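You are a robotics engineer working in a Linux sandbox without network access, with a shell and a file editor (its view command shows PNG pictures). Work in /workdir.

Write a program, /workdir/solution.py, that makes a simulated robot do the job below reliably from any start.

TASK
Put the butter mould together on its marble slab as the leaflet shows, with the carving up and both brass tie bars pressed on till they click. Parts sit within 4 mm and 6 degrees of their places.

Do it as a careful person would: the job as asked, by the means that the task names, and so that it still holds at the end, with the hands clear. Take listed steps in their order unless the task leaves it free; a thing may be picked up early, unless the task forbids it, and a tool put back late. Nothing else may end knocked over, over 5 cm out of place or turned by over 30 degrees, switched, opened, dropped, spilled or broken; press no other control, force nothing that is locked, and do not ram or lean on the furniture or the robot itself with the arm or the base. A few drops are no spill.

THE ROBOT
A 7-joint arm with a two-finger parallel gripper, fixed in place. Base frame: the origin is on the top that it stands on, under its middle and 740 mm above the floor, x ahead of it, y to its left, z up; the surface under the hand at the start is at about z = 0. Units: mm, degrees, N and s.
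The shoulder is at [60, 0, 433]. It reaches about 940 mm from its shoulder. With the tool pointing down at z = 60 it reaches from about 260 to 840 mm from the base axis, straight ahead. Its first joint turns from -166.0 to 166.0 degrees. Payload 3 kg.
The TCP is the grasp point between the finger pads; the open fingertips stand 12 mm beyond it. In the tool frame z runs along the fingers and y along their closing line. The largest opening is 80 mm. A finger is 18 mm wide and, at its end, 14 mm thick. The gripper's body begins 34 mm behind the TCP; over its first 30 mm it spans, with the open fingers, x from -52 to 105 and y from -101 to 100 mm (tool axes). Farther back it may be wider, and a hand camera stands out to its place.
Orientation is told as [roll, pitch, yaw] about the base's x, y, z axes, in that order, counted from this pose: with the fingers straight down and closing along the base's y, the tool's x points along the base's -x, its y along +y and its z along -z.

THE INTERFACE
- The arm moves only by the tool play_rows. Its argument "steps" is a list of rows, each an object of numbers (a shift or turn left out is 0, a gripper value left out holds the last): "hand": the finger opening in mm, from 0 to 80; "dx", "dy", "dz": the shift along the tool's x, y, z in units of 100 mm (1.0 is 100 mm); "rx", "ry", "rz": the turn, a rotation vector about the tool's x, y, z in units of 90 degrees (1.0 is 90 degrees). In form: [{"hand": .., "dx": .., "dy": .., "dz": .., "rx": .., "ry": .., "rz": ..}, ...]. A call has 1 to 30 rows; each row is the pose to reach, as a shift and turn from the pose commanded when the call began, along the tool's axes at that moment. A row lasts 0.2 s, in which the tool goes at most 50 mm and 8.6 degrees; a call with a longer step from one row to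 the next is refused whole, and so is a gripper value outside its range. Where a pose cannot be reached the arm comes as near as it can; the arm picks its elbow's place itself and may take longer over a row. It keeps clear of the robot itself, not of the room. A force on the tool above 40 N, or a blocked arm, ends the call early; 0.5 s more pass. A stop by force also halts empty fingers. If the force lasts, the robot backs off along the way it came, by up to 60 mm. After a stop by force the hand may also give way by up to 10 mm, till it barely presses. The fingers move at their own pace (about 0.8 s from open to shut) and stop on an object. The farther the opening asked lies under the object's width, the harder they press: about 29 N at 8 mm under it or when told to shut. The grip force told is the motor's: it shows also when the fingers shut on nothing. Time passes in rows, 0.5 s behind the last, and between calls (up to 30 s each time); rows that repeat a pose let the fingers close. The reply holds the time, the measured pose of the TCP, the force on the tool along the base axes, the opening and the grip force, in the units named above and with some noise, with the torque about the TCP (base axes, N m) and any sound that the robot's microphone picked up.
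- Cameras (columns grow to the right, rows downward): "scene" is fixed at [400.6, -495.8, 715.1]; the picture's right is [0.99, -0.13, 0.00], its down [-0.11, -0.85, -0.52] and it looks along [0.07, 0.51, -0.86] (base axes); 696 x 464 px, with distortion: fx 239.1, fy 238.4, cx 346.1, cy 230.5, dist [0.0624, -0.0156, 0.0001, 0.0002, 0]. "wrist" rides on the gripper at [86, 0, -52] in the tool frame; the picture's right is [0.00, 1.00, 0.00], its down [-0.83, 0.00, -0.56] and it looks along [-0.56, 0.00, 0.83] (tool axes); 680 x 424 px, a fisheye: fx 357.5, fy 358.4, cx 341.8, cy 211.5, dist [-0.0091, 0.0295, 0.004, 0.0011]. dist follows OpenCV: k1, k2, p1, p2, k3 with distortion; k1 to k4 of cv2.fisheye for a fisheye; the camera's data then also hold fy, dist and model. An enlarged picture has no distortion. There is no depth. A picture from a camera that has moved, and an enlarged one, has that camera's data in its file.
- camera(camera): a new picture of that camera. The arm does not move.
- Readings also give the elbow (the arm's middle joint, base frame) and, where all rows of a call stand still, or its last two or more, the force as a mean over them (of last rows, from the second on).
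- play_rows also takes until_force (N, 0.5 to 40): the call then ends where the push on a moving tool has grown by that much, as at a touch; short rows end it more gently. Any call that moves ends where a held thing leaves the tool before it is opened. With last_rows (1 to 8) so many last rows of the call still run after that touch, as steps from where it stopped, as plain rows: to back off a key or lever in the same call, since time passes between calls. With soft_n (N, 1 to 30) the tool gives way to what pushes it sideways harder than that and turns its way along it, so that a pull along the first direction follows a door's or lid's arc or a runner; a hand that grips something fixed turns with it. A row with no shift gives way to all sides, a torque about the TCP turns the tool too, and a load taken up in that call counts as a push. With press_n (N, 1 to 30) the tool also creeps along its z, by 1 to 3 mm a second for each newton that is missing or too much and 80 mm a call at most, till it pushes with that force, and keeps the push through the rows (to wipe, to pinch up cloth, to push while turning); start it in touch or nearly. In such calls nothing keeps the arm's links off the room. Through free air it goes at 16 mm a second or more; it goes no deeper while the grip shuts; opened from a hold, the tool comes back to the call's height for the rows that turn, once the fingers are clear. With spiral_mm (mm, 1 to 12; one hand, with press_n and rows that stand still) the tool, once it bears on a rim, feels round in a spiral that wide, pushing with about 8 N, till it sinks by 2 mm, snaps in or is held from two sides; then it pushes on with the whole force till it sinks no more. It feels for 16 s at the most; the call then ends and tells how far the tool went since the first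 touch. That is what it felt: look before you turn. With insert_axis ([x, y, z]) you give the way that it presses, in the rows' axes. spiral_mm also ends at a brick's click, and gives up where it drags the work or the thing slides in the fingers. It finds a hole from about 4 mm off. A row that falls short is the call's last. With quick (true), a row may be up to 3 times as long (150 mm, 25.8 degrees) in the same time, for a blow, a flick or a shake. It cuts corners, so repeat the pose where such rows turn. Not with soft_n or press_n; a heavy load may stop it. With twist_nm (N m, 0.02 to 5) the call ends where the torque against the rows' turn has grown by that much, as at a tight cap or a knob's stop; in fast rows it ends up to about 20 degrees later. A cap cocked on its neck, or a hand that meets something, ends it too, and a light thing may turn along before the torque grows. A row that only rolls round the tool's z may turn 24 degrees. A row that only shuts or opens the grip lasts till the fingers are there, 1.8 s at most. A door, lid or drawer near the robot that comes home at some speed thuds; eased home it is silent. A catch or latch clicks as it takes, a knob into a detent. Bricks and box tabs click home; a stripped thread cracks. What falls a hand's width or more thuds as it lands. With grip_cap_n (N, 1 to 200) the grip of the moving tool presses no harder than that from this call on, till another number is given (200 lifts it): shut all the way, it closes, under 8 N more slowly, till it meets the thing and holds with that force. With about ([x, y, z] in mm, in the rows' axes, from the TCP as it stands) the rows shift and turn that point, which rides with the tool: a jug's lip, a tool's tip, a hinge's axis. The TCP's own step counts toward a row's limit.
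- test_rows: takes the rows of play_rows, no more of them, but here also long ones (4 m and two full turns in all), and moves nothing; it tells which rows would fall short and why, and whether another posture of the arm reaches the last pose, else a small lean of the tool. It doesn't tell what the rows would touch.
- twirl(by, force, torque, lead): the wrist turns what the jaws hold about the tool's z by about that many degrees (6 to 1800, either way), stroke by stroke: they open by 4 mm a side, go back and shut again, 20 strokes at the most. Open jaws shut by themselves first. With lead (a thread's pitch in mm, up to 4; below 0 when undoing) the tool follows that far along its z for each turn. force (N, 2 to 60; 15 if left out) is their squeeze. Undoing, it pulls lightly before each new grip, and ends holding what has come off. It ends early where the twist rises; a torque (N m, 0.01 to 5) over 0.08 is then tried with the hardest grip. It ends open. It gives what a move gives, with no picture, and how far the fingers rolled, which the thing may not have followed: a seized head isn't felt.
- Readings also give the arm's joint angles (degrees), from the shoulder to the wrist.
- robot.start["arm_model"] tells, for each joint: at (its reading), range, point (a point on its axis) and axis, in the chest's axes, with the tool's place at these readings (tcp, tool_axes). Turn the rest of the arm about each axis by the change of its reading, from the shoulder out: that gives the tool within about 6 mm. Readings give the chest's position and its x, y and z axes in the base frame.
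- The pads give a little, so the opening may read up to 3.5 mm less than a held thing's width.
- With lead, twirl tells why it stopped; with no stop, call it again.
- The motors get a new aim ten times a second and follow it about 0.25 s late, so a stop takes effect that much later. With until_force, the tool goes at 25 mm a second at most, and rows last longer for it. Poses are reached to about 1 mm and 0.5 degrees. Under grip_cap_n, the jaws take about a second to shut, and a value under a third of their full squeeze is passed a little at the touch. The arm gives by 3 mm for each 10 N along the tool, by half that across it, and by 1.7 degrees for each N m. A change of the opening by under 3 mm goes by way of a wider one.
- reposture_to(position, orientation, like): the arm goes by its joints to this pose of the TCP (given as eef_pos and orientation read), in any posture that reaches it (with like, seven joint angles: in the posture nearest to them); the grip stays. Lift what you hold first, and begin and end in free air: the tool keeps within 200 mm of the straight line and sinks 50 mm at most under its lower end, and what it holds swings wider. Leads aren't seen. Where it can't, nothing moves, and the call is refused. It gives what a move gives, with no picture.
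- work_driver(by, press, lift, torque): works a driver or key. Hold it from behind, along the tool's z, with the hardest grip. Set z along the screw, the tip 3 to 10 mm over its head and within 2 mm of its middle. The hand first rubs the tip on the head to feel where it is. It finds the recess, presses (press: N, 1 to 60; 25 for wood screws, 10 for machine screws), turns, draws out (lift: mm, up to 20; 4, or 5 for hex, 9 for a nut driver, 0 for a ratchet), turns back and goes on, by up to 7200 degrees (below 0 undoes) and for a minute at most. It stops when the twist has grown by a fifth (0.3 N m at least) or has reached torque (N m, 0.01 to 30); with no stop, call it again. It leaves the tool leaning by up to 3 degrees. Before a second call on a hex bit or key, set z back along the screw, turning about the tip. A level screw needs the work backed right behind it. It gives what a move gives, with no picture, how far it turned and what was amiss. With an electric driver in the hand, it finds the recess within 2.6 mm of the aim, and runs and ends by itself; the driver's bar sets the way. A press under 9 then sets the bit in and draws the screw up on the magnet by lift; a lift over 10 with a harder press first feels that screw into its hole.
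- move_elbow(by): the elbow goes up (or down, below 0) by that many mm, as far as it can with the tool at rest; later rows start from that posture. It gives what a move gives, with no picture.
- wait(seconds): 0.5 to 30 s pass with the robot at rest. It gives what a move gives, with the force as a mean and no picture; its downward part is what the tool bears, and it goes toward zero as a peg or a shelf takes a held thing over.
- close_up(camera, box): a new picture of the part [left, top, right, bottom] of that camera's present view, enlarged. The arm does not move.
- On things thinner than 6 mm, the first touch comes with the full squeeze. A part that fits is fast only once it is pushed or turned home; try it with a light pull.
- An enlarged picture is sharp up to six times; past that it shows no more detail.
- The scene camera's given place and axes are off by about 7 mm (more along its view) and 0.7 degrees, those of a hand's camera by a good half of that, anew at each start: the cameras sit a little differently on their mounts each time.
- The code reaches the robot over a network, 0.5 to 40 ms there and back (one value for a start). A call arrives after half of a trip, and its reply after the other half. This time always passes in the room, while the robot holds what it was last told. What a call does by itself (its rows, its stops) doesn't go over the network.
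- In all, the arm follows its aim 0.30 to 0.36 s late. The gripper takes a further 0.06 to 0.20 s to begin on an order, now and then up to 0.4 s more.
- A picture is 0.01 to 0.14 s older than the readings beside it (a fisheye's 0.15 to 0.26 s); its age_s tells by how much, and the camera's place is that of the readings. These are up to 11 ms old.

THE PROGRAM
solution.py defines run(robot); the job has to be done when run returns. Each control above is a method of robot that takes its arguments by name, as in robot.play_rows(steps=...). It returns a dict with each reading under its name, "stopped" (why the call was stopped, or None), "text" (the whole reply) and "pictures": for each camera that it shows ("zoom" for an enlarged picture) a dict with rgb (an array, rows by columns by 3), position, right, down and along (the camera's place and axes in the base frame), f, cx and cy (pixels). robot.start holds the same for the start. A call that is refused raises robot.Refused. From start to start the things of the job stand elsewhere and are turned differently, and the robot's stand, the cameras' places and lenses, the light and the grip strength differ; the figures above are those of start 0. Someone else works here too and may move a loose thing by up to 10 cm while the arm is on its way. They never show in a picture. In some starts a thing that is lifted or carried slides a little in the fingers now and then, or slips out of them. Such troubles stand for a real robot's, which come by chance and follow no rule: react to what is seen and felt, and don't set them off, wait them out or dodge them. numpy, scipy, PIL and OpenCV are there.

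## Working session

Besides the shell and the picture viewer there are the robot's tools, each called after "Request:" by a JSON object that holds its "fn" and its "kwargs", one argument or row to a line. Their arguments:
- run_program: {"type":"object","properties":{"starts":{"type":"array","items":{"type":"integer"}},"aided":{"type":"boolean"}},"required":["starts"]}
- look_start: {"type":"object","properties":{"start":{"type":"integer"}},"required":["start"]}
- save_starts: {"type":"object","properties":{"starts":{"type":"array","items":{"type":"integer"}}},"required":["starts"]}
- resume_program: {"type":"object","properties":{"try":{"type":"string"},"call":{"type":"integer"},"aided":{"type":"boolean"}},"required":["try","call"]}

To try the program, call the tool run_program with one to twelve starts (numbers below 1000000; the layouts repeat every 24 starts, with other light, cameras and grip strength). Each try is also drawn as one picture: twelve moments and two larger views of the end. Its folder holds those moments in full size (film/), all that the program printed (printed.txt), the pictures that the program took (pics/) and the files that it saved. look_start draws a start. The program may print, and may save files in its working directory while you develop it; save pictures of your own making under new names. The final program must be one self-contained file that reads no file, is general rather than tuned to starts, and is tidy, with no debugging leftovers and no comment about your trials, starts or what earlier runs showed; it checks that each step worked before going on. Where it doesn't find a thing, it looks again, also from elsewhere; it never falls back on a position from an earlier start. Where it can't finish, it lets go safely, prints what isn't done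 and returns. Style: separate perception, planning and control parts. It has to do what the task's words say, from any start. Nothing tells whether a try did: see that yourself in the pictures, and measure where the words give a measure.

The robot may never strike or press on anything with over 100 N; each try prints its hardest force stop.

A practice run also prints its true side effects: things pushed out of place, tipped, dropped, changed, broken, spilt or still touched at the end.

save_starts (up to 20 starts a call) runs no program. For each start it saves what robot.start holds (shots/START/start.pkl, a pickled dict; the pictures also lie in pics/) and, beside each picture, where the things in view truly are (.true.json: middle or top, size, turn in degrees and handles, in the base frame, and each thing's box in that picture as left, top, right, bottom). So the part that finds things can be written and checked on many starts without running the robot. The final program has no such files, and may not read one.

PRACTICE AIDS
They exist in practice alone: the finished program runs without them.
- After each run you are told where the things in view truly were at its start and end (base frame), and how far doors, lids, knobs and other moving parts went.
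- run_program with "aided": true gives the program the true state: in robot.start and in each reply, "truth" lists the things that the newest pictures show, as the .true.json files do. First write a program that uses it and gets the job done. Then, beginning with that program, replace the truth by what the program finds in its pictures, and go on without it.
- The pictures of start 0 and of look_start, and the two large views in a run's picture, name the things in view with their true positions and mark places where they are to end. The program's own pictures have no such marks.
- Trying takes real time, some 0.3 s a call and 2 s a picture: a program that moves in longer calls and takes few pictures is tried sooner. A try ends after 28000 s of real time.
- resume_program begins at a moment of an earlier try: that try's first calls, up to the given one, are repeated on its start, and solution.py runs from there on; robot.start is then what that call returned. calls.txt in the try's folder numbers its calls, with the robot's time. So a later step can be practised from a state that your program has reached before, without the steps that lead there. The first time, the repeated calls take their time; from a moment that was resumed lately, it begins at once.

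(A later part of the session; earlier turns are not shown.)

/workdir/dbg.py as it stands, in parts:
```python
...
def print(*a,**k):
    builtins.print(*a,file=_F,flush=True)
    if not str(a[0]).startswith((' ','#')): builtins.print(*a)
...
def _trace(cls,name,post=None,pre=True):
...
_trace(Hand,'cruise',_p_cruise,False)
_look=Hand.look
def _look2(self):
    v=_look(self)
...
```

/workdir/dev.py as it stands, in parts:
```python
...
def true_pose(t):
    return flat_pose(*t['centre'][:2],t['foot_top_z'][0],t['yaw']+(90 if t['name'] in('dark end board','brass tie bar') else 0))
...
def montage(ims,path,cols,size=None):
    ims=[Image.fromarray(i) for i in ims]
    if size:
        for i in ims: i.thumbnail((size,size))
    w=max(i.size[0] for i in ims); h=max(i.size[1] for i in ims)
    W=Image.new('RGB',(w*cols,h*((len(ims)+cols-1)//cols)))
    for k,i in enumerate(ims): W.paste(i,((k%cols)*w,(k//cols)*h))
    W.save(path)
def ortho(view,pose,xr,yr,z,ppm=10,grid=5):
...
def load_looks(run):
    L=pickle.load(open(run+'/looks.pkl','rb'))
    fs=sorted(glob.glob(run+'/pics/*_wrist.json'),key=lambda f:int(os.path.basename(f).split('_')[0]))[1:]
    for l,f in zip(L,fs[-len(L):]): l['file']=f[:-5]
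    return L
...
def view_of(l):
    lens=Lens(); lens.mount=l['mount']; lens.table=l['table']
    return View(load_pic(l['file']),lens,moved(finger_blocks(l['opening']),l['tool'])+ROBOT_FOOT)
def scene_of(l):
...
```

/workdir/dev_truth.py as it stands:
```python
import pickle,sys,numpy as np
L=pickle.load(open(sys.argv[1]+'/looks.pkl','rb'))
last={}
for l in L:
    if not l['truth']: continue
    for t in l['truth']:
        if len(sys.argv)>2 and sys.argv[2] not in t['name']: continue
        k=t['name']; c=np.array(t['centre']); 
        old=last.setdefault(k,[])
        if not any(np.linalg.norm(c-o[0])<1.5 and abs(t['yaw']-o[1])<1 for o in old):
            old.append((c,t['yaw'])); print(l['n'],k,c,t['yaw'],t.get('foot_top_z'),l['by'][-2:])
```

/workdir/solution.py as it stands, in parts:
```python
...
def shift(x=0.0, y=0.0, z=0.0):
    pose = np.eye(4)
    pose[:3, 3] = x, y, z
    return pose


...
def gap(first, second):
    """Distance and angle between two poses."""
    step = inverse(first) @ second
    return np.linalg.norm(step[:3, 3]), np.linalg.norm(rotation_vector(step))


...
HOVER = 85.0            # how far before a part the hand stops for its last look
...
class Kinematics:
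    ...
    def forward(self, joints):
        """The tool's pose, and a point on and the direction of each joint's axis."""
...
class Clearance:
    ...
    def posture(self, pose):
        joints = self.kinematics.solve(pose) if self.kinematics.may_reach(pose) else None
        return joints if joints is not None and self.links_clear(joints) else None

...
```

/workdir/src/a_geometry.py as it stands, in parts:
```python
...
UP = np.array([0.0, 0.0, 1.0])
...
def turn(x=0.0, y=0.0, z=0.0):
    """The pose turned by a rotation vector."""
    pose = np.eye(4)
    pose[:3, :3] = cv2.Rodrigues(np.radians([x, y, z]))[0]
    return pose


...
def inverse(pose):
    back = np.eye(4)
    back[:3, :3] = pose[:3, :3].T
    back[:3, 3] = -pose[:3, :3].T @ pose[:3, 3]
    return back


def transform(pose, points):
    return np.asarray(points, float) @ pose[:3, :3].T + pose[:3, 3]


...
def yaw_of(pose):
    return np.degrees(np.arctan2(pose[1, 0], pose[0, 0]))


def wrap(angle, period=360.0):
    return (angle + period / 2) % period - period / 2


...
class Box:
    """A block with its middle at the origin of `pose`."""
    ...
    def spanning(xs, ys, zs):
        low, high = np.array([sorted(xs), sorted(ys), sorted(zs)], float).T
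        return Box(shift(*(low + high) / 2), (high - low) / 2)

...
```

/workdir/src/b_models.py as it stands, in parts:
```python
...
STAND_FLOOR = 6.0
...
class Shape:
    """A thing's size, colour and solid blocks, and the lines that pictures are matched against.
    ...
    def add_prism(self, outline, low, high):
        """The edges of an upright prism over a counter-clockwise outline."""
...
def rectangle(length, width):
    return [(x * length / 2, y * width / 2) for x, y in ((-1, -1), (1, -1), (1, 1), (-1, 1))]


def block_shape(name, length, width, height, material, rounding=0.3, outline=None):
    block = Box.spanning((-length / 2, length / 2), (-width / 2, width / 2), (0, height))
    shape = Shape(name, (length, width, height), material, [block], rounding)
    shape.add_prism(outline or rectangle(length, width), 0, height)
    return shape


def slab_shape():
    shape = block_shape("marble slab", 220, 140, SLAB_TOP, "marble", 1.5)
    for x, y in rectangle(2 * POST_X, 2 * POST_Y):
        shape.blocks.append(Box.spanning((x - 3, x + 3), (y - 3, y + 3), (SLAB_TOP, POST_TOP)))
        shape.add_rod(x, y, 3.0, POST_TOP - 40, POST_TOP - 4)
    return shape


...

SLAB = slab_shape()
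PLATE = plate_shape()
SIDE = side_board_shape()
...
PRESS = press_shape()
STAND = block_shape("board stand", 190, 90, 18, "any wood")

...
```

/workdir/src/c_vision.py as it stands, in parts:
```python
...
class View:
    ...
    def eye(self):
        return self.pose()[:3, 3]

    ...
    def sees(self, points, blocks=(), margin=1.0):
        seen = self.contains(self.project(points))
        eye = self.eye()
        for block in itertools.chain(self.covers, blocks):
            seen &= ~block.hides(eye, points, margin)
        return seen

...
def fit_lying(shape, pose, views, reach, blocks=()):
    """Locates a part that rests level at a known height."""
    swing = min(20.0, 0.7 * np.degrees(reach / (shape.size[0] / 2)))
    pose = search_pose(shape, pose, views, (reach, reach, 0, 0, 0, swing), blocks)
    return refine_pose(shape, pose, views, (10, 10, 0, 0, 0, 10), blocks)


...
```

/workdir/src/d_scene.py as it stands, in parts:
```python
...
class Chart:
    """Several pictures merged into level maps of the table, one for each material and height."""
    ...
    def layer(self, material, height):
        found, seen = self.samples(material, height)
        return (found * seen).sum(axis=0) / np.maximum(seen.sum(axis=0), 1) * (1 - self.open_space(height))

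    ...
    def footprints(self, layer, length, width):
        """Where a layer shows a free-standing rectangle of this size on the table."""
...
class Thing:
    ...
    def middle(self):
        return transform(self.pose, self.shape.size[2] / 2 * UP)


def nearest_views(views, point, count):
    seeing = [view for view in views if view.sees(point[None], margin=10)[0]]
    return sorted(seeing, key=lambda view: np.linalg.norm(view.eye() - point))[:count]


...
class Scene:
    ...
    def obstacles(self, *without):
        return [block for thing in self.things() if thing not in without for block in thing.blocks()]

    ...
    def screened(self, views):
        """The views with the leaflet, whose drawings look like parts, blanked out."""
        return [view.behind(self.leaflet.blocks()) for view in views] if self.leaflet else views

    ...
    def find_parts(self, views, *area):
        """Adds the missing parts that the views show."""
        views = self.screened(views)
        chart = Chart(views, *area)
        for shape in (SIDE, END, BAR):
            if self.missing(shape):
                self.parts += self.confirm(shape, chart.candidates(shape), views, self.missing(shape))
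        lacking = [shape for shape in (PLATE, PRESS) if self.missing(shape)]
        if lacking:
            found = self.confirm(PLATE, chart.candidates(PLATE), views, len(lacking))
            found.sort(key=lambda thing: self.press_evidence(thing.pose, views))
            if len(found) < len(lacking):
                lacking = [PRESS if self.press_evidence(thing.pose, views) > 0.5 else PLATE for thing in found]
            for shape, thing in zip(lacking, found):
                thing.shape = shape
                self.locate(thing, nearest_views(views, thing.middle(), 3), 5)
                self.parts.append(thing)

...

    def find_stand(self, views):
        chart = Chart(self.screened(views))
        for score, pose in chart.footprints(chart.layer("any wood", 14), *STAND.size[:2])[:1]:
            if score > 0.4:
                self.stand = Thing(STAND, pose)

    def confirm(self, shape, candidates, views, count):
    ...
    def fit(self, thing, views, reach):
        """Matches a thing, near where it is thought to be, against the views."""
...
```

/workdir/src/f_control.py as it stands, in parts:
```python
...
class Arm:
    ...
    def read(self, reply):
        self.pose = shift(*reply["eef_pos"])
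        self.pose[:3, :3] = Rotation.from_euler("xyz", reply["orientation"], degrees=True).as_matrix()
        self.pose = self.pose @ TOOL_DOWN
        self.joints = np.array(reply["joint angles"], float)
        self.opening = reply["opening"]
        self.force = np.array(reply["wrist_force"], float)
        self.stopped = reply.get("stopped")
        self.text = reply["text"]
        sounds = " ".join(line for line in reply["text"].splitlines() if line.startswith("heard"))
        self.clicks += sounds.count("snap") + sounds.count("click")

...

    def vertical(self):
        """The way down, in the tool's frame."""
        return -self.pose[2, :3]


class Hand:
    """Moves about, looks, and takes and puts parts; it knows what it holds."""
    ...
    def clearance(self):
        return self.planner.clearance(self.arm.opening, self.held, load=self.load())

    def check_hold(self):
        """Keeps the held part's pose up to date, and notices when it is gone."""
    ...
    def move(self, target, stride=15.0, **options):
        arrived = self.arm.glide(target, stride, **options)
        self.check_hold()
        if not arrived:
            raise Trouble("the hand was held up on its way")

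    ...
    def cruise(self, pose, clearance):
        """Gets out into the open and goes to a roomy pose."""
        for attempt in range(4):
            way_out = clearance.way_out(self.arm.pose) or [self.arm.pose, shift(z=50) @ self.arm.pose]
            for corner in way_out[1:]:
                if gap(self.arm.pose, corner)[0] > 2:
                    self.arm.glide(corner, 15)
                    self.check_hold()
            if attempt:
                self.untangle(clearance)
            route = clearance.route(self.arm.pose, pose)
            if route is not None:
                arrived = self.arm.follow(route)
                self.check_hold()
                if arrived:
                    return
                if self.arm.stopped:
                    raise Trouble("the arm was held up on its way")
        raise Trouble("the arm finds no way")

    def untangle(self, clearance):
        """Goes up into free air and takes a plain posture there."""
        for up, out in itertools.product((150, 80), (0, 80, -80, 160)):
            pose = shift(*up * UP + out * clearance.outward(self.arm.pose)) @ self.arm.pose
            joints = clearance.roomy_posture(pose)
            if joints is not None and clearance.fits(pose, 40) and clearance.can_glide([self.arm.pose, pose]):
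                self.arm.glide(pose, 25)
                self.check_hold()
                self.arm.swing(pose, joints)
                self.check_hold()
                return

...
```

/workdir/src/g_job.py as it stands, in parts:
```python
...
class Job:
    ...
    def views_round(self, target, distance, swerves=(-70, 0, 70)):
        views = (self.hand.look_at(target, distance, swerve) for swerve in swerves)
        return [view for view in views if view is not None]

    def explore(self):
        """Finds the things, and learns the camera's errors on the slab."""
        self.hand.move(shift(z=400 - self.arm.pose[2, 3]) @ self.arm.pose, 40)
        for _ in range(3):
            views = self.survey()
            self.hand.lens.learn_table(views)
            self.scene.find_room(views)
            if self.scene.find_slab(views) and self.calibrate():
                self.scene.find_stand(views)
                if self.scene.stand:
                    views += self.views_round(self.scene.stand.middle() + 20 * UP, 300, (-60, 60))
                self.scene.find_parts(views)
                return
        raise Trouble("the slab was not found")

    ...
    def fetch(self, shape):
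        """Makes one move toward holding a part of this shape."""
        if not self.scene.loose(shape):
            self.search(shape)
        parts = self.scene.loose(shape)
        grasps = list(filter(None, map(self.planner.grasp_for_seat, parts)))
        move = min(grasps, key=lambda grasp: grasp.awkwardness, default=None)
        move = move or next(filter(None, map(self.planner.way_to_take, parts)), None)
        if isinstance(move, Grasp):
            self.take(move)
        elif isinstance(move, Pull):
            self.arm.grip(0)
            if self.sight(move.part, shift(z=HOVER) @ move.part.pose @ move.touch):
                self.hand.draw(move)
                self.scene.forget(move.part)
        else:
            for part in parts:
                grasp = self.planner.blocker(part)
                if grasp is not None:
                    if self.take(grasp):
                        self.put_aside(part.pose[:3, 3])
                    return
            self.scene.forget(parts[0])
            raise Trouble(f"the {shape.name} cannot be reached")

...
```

View /workdir/runs/017_start2/film.png

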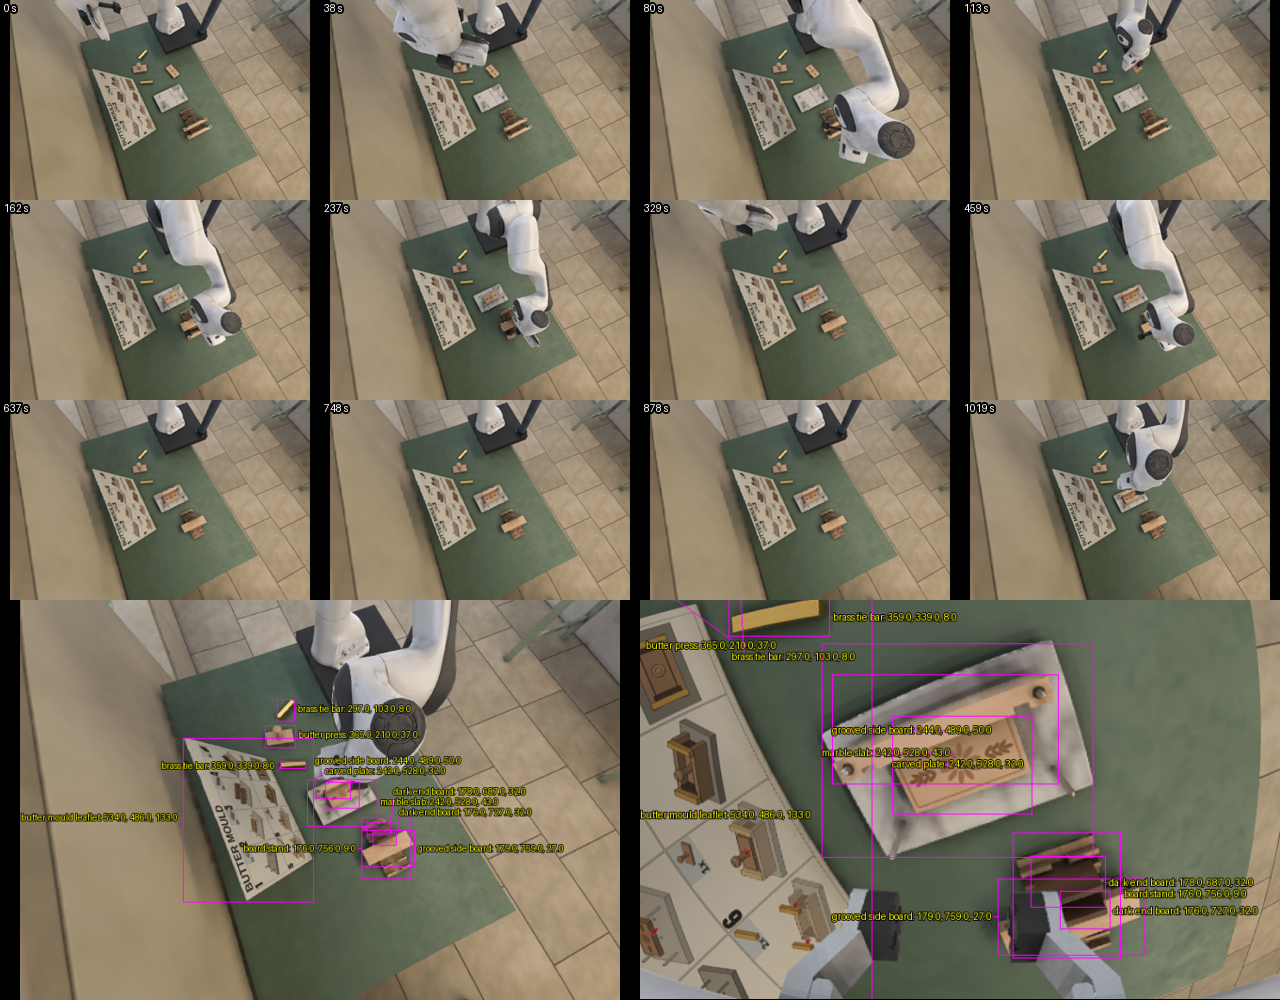

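```bash
cd /workdir && python3 dev_truth.py runs/017_start2 | grep -E "stand|side|end" | head -30; sed -n 84,96p runs/017_start2/calls.txt | cut -c1-200; grep "scene:" runs/017_start2/log.txt | head -1
```

```text
4 grooved side board [175. 815.  32.] -178.0 [6.0, 58.0] ['g', 'survey']
4 dark end board [178. 715.  32.] -88.0 [6.0, 58.0] ['g', 'survey']
4 grooved side board [177. 763.  32.] -178.0 [6.0, 58.0] ['g', 'survey']
4 dark end board [180. 671.  32.] -88.0 [6.0, 58.0] ['g', 'survey']
34 board stand [177. 743.   9.] -88.0 [0.0, 18.0] ['calibrate', 'look_at']
99 grooved side board [175. 817.  32.] -178.0 [6.0, 58.0] ['take', 'sight']
99 dark end board [178. 717.  32.] -88.0 [6.0, 58.0] ['take', 'sight']
99 grooved side board [180. 748.  27.] -178.0 [18.0, 36.0] ['take', 'sight']
99 dark end board [180. 673.  32.] -88.0 [6.0, 58.0] ['take', 'sight']
99 board stand [177. 745.   9.] -88.0 [0.0, 18.0] ['take', 'sight']
150 grooved side board [246. 488. 145.] 3.0 [119.0, 172.0] ['line_up', 'measure']
150 dark end board [176. 727.  32.] -89.0 [6.0, 58.0] ['line_up', 'measure']
150 grooved side board [179. 759.  27.] -179.0 [18.0, 36.0] ['line_up', 'measure']
150 dark end board [178. 687.  32.] -89.0 [6.0, 59.0] ['line_up', 'measure']
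150 board stand [176. 756.   9.] -89.0 [0.0, 18.0] ['line_up', 'measure']
159 grooved side board [244. 488. 116.] 3.0 [90.0, 142.0] ['line_up', 'measure']
174 grooved side board [244. 489.  50.] 3.0 [24.0, 76.0] ['g', 'check']
84 141.3 s play_rows
85 143.8 s play_rows
86 144.9 s wait
87 144.9 s camera
88 147.1 s play_rows
89 147.9 s play_rows
90 152.0 s play_rows
91 152.9 s play_rows
92 154.8 s play_rows
93 156.9 s play_rows
94 159.2 s play_rows
95 162.2 s play_rows
96 165.7 s play_rows
     scene: marble slab [242. 527.  -0.] 3, leaflet [439. 484.   0.] -87, board stand [172. 811.   0.] 3, side board [177. 814.   6.] -179, side board [181. 764.   0.] -179, tie bar [360. 336.   0.] 161, tie bar [297. 101.   0.] 28, carved plate [137. 331.   0.] 104, butter press [366. 207.   0.] 167 mount [ 2.8  1.8 -6.   0.1 -0.2  0. ]
```

```bash
cd /workdir && export OMP_NUM_THREADS=1 OPENBLAS_NUM_THREADS=1; cat > t1.py <<'E'
from dev import *
ims=[]
for run in ('runs/017_start0','runs/017_start1','runs/016_start9'):
    L=load_looks(run)
    st=[t for l in L if l['truth'] for t in l['truth'] if t['name']=='board stand']
    if not st: continue
    print(st[-1])
    T=true_pose(st[-1])
    c=[]
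    for l in L:
        v=view_of(l); p=transform(T,[[0,0,18]])
        seen=v.sees(transform(T,[[x,y,18] for x in (-90,-45,0,45,90) for y in (-40,0,40)])).mean()
        c.append((seen>0.7,l['n']>200,-np.linalg.norm(v.eye()-p),l['n'],v))
    c.sort(key=lambda e:e[:3],reverse=True)
    for e in c[:2]:
        print(run,e[:4],e[4].eye()); ims.append(ortho(e[4],T,(-110,110),(-60,60),18,ppm=3,grid=10))
montage(ims,'v/t.png',2)
E
python3 t1.py
```

```text
{'name': 'board stand', 'centre': [528.0, 302.0, 9.0], 'size': [190.0, 90.0, 18.0], 'yaw': -132.0, 'tilt': 0, 'foot_top_z': [0.0, 18.0]}
runs/017_start0 (np.True_, True, np.float64(-185.52702141661777), 232) [562.22 229.54 185.33]
runs/017_start0 (np.True_, True, np.float64(-196.51242804466833), 268) [533.52 197.34 184.23]
{'name': 'board stand', 'centre': [265.0, 492.0, 9.0], 'size': [190.0, 90.0, 18.0], 'yaw': -87.0, 'tilt': 0, 'foot_top_z': [0.0, 18.0]}
runs/017_start1 (np.True_, True, np.float64(-180.83420038919127), 233) [335.69 465.96 182.39]
runs/017_start1 (np.True_, True, np.float64(-204.01616316428814), 276) [336.4  421.63 195.69]
{'name': 'board stand', 'centre': [660.0, 210.0, 9.0], 'size': [190.0, 90.0, 18.0], 'yaw': -114.0, 'tilt': 0, 'foot_top_z': [0.0, 18.0]}
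runs/016_start9 (np.True_, True, np.float64(-188.84301200830365), 211) [575.81 216.65 186.91]
runs/016_start9 (np.True_, True, np.float64(-457.8554065515214), 343) [324.21  88.22 304.43]
```

View /workdir/v/t.png

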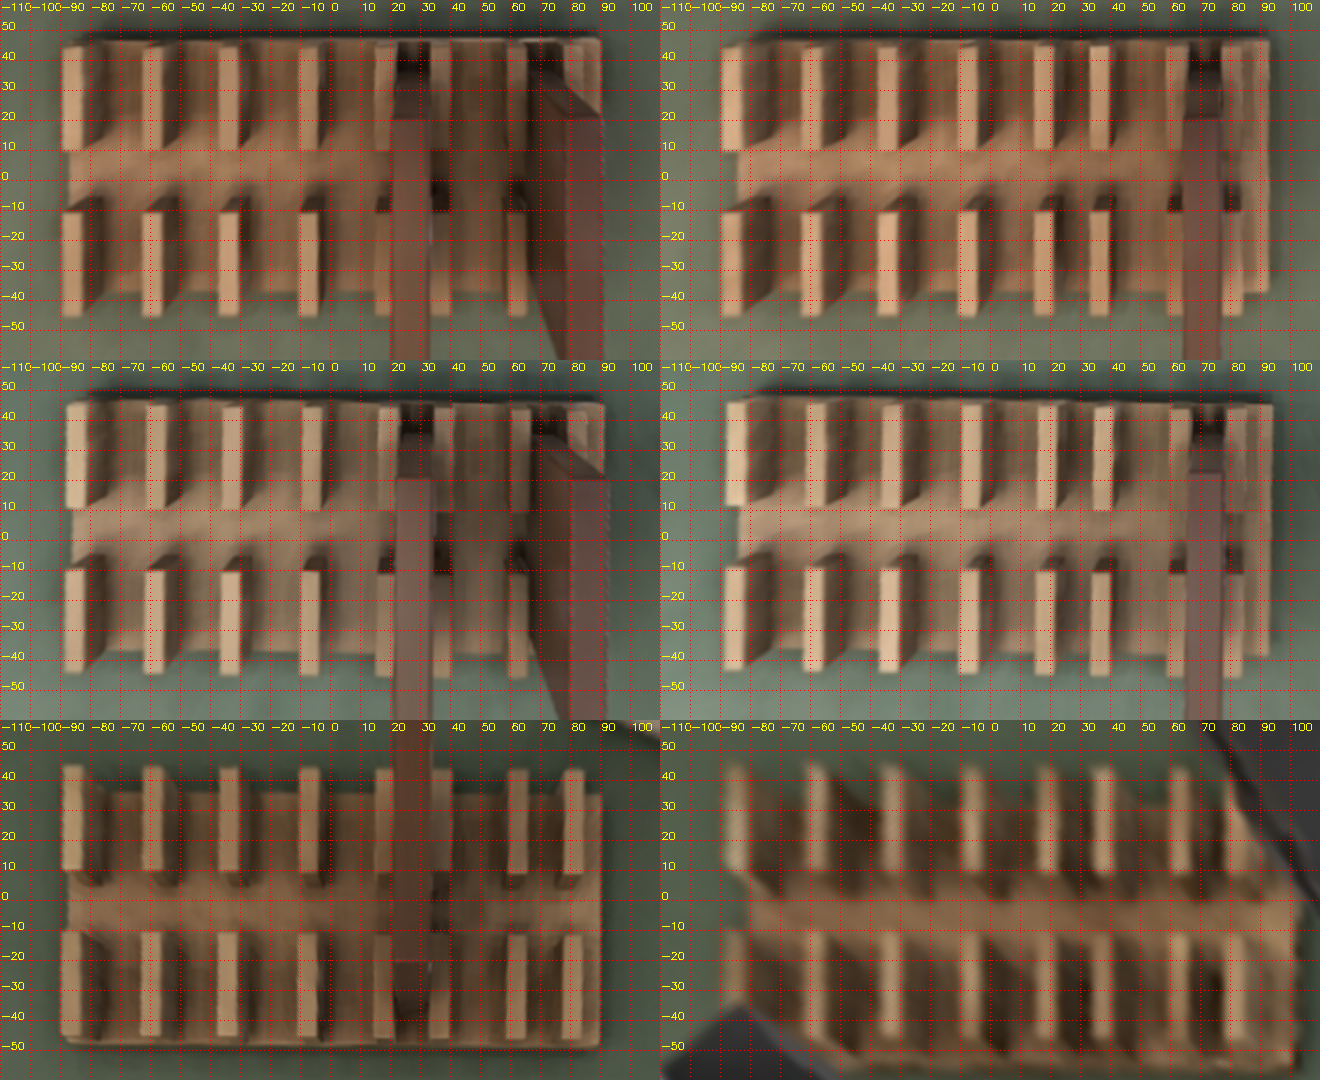

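```bash
cd /workdir && rm -rf src_v2 && cp -r src src_v2 && python3 - <<'E'
import re
def sub(f,a,b):
    s=open(f).read(); assert s.count(a)==1,(f,a,s.count(a)); open(f,'w').write(s.replace(a,b))
sub('src/b_models.py','''SLAB = slab_shape()
''','''def stand_shape():
    """A floor with rows of ribs, between which the boards stand."""
    shape = Shape("board stand", (190, 90, 18), "any wood", [Box.spanning((-95, 95), (-45, 45), (0, 18))])
    shape.add_prism(rectangle(190, 90), 0, STAND_FLOOR)
    for x, y in itertools.product((-85, -59, -33, -7, 19, 37, 63, 81), (-27.5, 27.5)):
        shape.add_prism(np.add(rectangle(6, 35), (x, y)), STAND_FLOOR, 18)
    return shape


SLAB = slab_shape()
''')
sub('src/b_models.py','STAND = block_shape("board stand", 190, 90, 18, "any wood")','STAND = stand_shape()')
sub('src/d_scene.py','''        chart = Chart(self.screened(views))
        for score, pose in chart.footprints(chart.layer("any wood", 14), *STAND.size[:2])[:1]:
            if score > 0.4:
                self.stand = Thing(STAND, pose)
''','''        views = self.screened(views)
        chart, fits = Chart(views, *area), []
        blocks = self.obstacles(self.stand)
        for _, pose in chart.footprints(chart.layer("any wood", 14), *STAND.size[:2])[:3]:
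            near = nearest_views(views, pose[:3, 3] + 20 * UP, 2)
            fits += [fit_lying(STAND, pose @ turn(z=flip), near, 25, blocks) for flip in (0, 180)]
        if fits:
            self.stand = Thing(STAND, max(fits, key=lambda fit: fit.support).pose)
''')
sub('src/d_scene.py','def find_stand(self, views):','def find_stand(self, views, *area):')
E
export OMP_NUM_THREADS=1 OPENBLAS_NUM_THREADS=1; cat > t2.py <<'E'
from dev import *
for run in sys.argv[1:]:
    L=load_looks(run)
    st=[t for l in L if l['truth'] for t in l['truth'] if t['name']=='board stand']
    T=true_pose(st[0])
    E=[l for l in L if 'explore' in l['by'] or 'views_round' in l['by'] or '<genexpr>' in l['by'] or 'survey' in l['by']]
    E=[l for l in L if l['n']<54 and 'calibrate' not in l['by']]
    for l in E: l['mount']=E[-1]['mount']; l['table']=E[-1]['table']
    sc,_=scene_of(E[-1]); sc.stand=None
    for views in ([view_of(l) for l in E[:10]],[view_of(l) for l in E]):
        views=sc.screened(views); t=time.time()
        chart=Chart(views); out=[]
        for s,pose in chart.footprints(chart.layer("any wood", 14), *STAND.size[:2])[:4]:
            near = nearest_views(views, pose[:3, 3] + 20 * UP, 2)
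            for flip in (0,180):
                f=fit_lying(STAND,pose@turn(z=flip),near,25,sc.obstacles()); d=inverse(T)@f.pose; d0=inverse(T)@pose
                out.append('%.2f[%.0f %.0f %.0f] %.2f(%.0f %.0f %.0f)'%(s,*d0[:2,3],wrap(yaw_of(d0),180),f.support,*d[:2,3],yaw_of(d)))
        print(run,len(views),'%.1fs'%(time.time()-t),'\n   '+'\n   '.join(' | '.join(out[i:i+2]) for i in range(0,len(out),2)))
E
python3 t2.py runs/017_start{0,1,2,19} runs/016_start9
```

```text
runs/017_start0 10 6.8s 
   0.67[0 0 -1] 0.41(5 0 -180) | 0.67[0 0 -1] 0.49(1 0 0)
   0.65[-53 5 -89] 0.28(-57 -2 -90) | 0.65[-53 5 -89] 0.28(-57 12 90)
   0.59[-382 201 81] 0.24(-397 209 -89) | 0.59[-382 201 81] 0.36(-399 176 87)
   0.48[45 -0 -1] 0.39(56 1 -180) | 0.48[45 -0 -1] 0.40(19 0 0)
runs/017_start0 11 6.5s 
   0.69[-2 -2 3] 0.40(4 -0 -180) | 0.69[-2 -2 3] 0.42(-0 -1 0)
   0.64[-53 1 -89] 0.25(-62 -4 -90) | 0.64[-53 1 -89] 0.26(-62 1 90)
   0.50[-384 203 85] 0.33(-397 206 -93) | 0.50[-384 203 85] 0.27(-396 220 87)
   0.47[45 -0 3] 0.41(56 -0 -180) | 0.47[45 -0 3] 0.43(19 -0 0)
runs/017_start1 10 5.8s 
   0.94[4 -0 -1] 0.53(4 1 179) | 0.94[4 -0 -1] 0.61(1 1 -0)
   0.49[453 -33 78] 0.25(447 -36 -103) | 0.49[453 -33 78] 0.24(448 -31 77)
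   0.47[-401 415 78] 0.11(-425 399 -94) | 0.47[-401 415 78] 0.11(-425 403 86)
   0.43[-205 -31 74] 0.22(-229 -22 -93) | 0.43[-205 -31 74] 0.24(-228 -18 86)
runs/017_start1 12 6.3s 
   0.93[1 -0 -1] 0.47(4 -0 179) | 0.93[1 -0 -1] 0.64(-0 -0 -1)
   0.49[450 -33 78] 0.25(446 -36 -104) | 0.49[450 -33 78] 0.24(446 -36 76)
   0.46[-401 415 78] 0.11(-425 399 -94) | 0.46[-401 415 78] 0.11(-425 403 86)
   0.44[-199 -32 74] 0.10(-226 -34 -100) | 0.44[-199 -32 74] 0.09(-226 -31 83)
runs/017_start2 10 3.4s 
   0.58[-68 -3 -89] 0.28(-56 -10 90) | 0.58[-68 -3 -89] 0.26(-56 -12 -90)
   0.51[-89 -356 88] 0.00(-89 -356 88) | 0.51[-89 -356 88] 0.00(-89 -356 -92)
   0.51[-89 -341 88] 0.00(-89 -341 88) | 0.51[-89 -341 88] 0.00(-89 -341 -92)
   0.51[-89 -350 88] 0.00(-89 -350 88) | 0.51[-89 -350 88] 0.00(-89 -350 -92)
runs/017_start2 12 3.6s 
   0.72[1 1 3] 0.39(5 1 180) | 0.72[1 1 3] 0.42(1 1 -0)
   0.59[-50 9 -89] 0.15(-56 4 89) | 0.59[-50 9 -89] 0.16(-66 10 -91)
   0.49[-89 -341 85] 0.00(-89 -341 -95) | 0.49[-89 -341 85] 0.00(-89 -341 85)
   0.49[-90 -359 88] 0.00(-90 -359 88) | 0.49[-90 -359 88] 0.00(-90 -359 -92)
runs/017_start19 10 5.2s 
   0.82[1 2 1] 0.42(-23 1 -180) | 0.82[1 2 1] 0.56(-1 1 0)
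   0.50[-46 -3 90] 0.20(-58 -14 -90) | 0.50[-46 -3 90] 0.19(-59 -1 90)
   0.41[481 174 42] 0.22(494 159 -146) | 0.41[481 174 42] 0.23(490 157 35)
   0.41[479 175 42] 0.22(494 160 -145) | 0.41[479 175 42] 0.23(495 160 35)
runs/017_start19 11 5.2s 
   0.83[1 2 1] 0.44(-23 -0 180) | 0.83[1 2 1] 0.57(-1 0 0)
   0.48[-46 -3 90] 0.19(-60 11 -89) | 0.48[-46 -3 90] 0.18(-60 -1 91)
   0.41[492 186 42] 0.24(503 166 -146) | 0.41[492 186 42] 0.25(511 172 35)
   0.41[478 166 42] 0.19(482 151 -146) | 0.41[478 166 42] 0.23(490 157 35)
runs/016_start9 10 4.6s 
   0.87[-1 -3 0] 0.50(6 -1 180) | 0.87[-1 -3 0] 0.63(2 -1 -1)
   0.55[-150 66 51] 0.17(-164 90 -122) | 0.55[-150 66 51] 0.19(-168 85 59)
   0.55[-152 65 51] 0.17(-164 89 -122) | 0.55[-152 65 51] 0.19(-167 85 58)
   0.44[-446 82 -82] 0.00(-446 82 -82) | 0.44[-446 82 -82] 0.00(-446 82 98)
runs/016_start9 10 4.5s 
   0.87[-1 -3 0] 0.50(6 -1 180) | 0.87[-1 -3 0] 0.63(2 -1 -1)
   0.55[-150 66 51] 0.17(-164 90 -122) | 0.55[-150 66 51] 0.19(-168 85 59)
   0.55[-152 65 51] 0.17(-164 89 -122) | 0.55[-152 65 51] 0.19(-167 85 58)
   0.44[-446 82 -82] 0.00(-446 82 -82) | 0.44[-446 82 -82] 0.00(-446 82 98)
```

```bash
cd /workdir && cat > ed.py <<'E'
def sub(f,a,b):
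    f='/workdir/'+f; s=open(f).read(); assert s.count(a)==1,(f,a,s.count(a)); open(f,'w').write(s.replace(a,b))
E
python3 - <<'E'
from ed import sub
sub('src/d_scene.py','''        chart, fits = Chart(views, *area), []
        blocks = self.obstacles(self.stand)
        for _, pose in chart.footprints(chart.layer("any wood", 14), *STAND.size[:2])[:3]:
            near = nearest_views(views, pose[:3, 3] + 20 * UP, 2)
            fits += [fit_lying(STAND, pose @ turn(z=flip), near, 25, blocks) for flip in (0, 180)]
        if fits:
            self.stand = Thing(STAND, max(fits, key=lambda fit: fit.support).pose)
''','''        chart, blocks, best = Chart(views, *area), self.obstacles(self.stand), 0.6
        for score, pose in chart.footprints(chart.layer("any wood", 14), *STAND.size[:2])[:2]:
            near = nearest_views(views, pose[:3, 3] + 20 * UP, 2)
            for fit in (fit_lying(STAND, pose @ turn(z=flip), near, 15, blocks) for flip in (0, 180)):
                if score + fit.support > best:
                    best, self.stand = score + fit.support, Thing(STAND, fit.pose)
''')
sub('src/g_job.py','''                    views += self.views_round(self.scene.stand.middle() + 20 * UP, 300, (-60, 60))
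''','''                    views += self.views_round(self.scene.stand.middle() + 20 * UP, 300, (-60, 60))
                    self.scene.find_stand(views)
''')
sub('src/g_job.py','shift(z=HOVER) @ move.part.pose @ move.touch','shift(z=40) @ move.part.pose @ move.touch')
sub('src/f_control.py','''        self.force = np.array(reply["wrist_force"], float)
''','''        self.elbow = np.array(reply["elbow"], float)
        self.force = np.array(reply["wrist_force"], float)
''')
sub('src/f_control.py','''    def vertical(self):''','''    def raise_elbow(self, by):
        self.read(self.robot.move_elbow(by=float(by)))

    def vertical(self):''')
sub('src/f_control.py','''                if arrived:
                    return
''','''                if arrived:
                    return self.straighten(clearance)
''')
sub('src/f_control.py','''    def untangle(self, clearance):''','''    def straighten(self, clearance):
        """Brings the elbow back up when it has sagged to one side, where the forearm could meet something."""
        joints = clearance.posture(self.arm.pose)
        if joints is not None:
            sag = self.planner.kinematics.forward(joints)[1][3, 2] - self.arm.elbow[2]
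            if sag > 10:
                self.arm.raise_elbow(sag)
                self.check_hold()

    def untangle(self, clearance):''')
sub('dbg.py',"_look=Hand.look\n","""def _p_elb(self,a,r,b):
    if b is None: return (self.elbow.copy(),self.joints.round(),self.pose)
    print('     elbow by %.0f'%a[0],b[0],'->',self.elbow,b[1],'->',self.joints.round(),'tool %.1f %.1f'%gap(b[2],self.pose))
_trace(Arm,'raise_elbow',_p_elb,False)
_look=Hand.look
""")
E
cat src/*.py dbg.py > solution.py; python3 -c "import solution"; rm -f log.txt; nproc
```

```text
2
```

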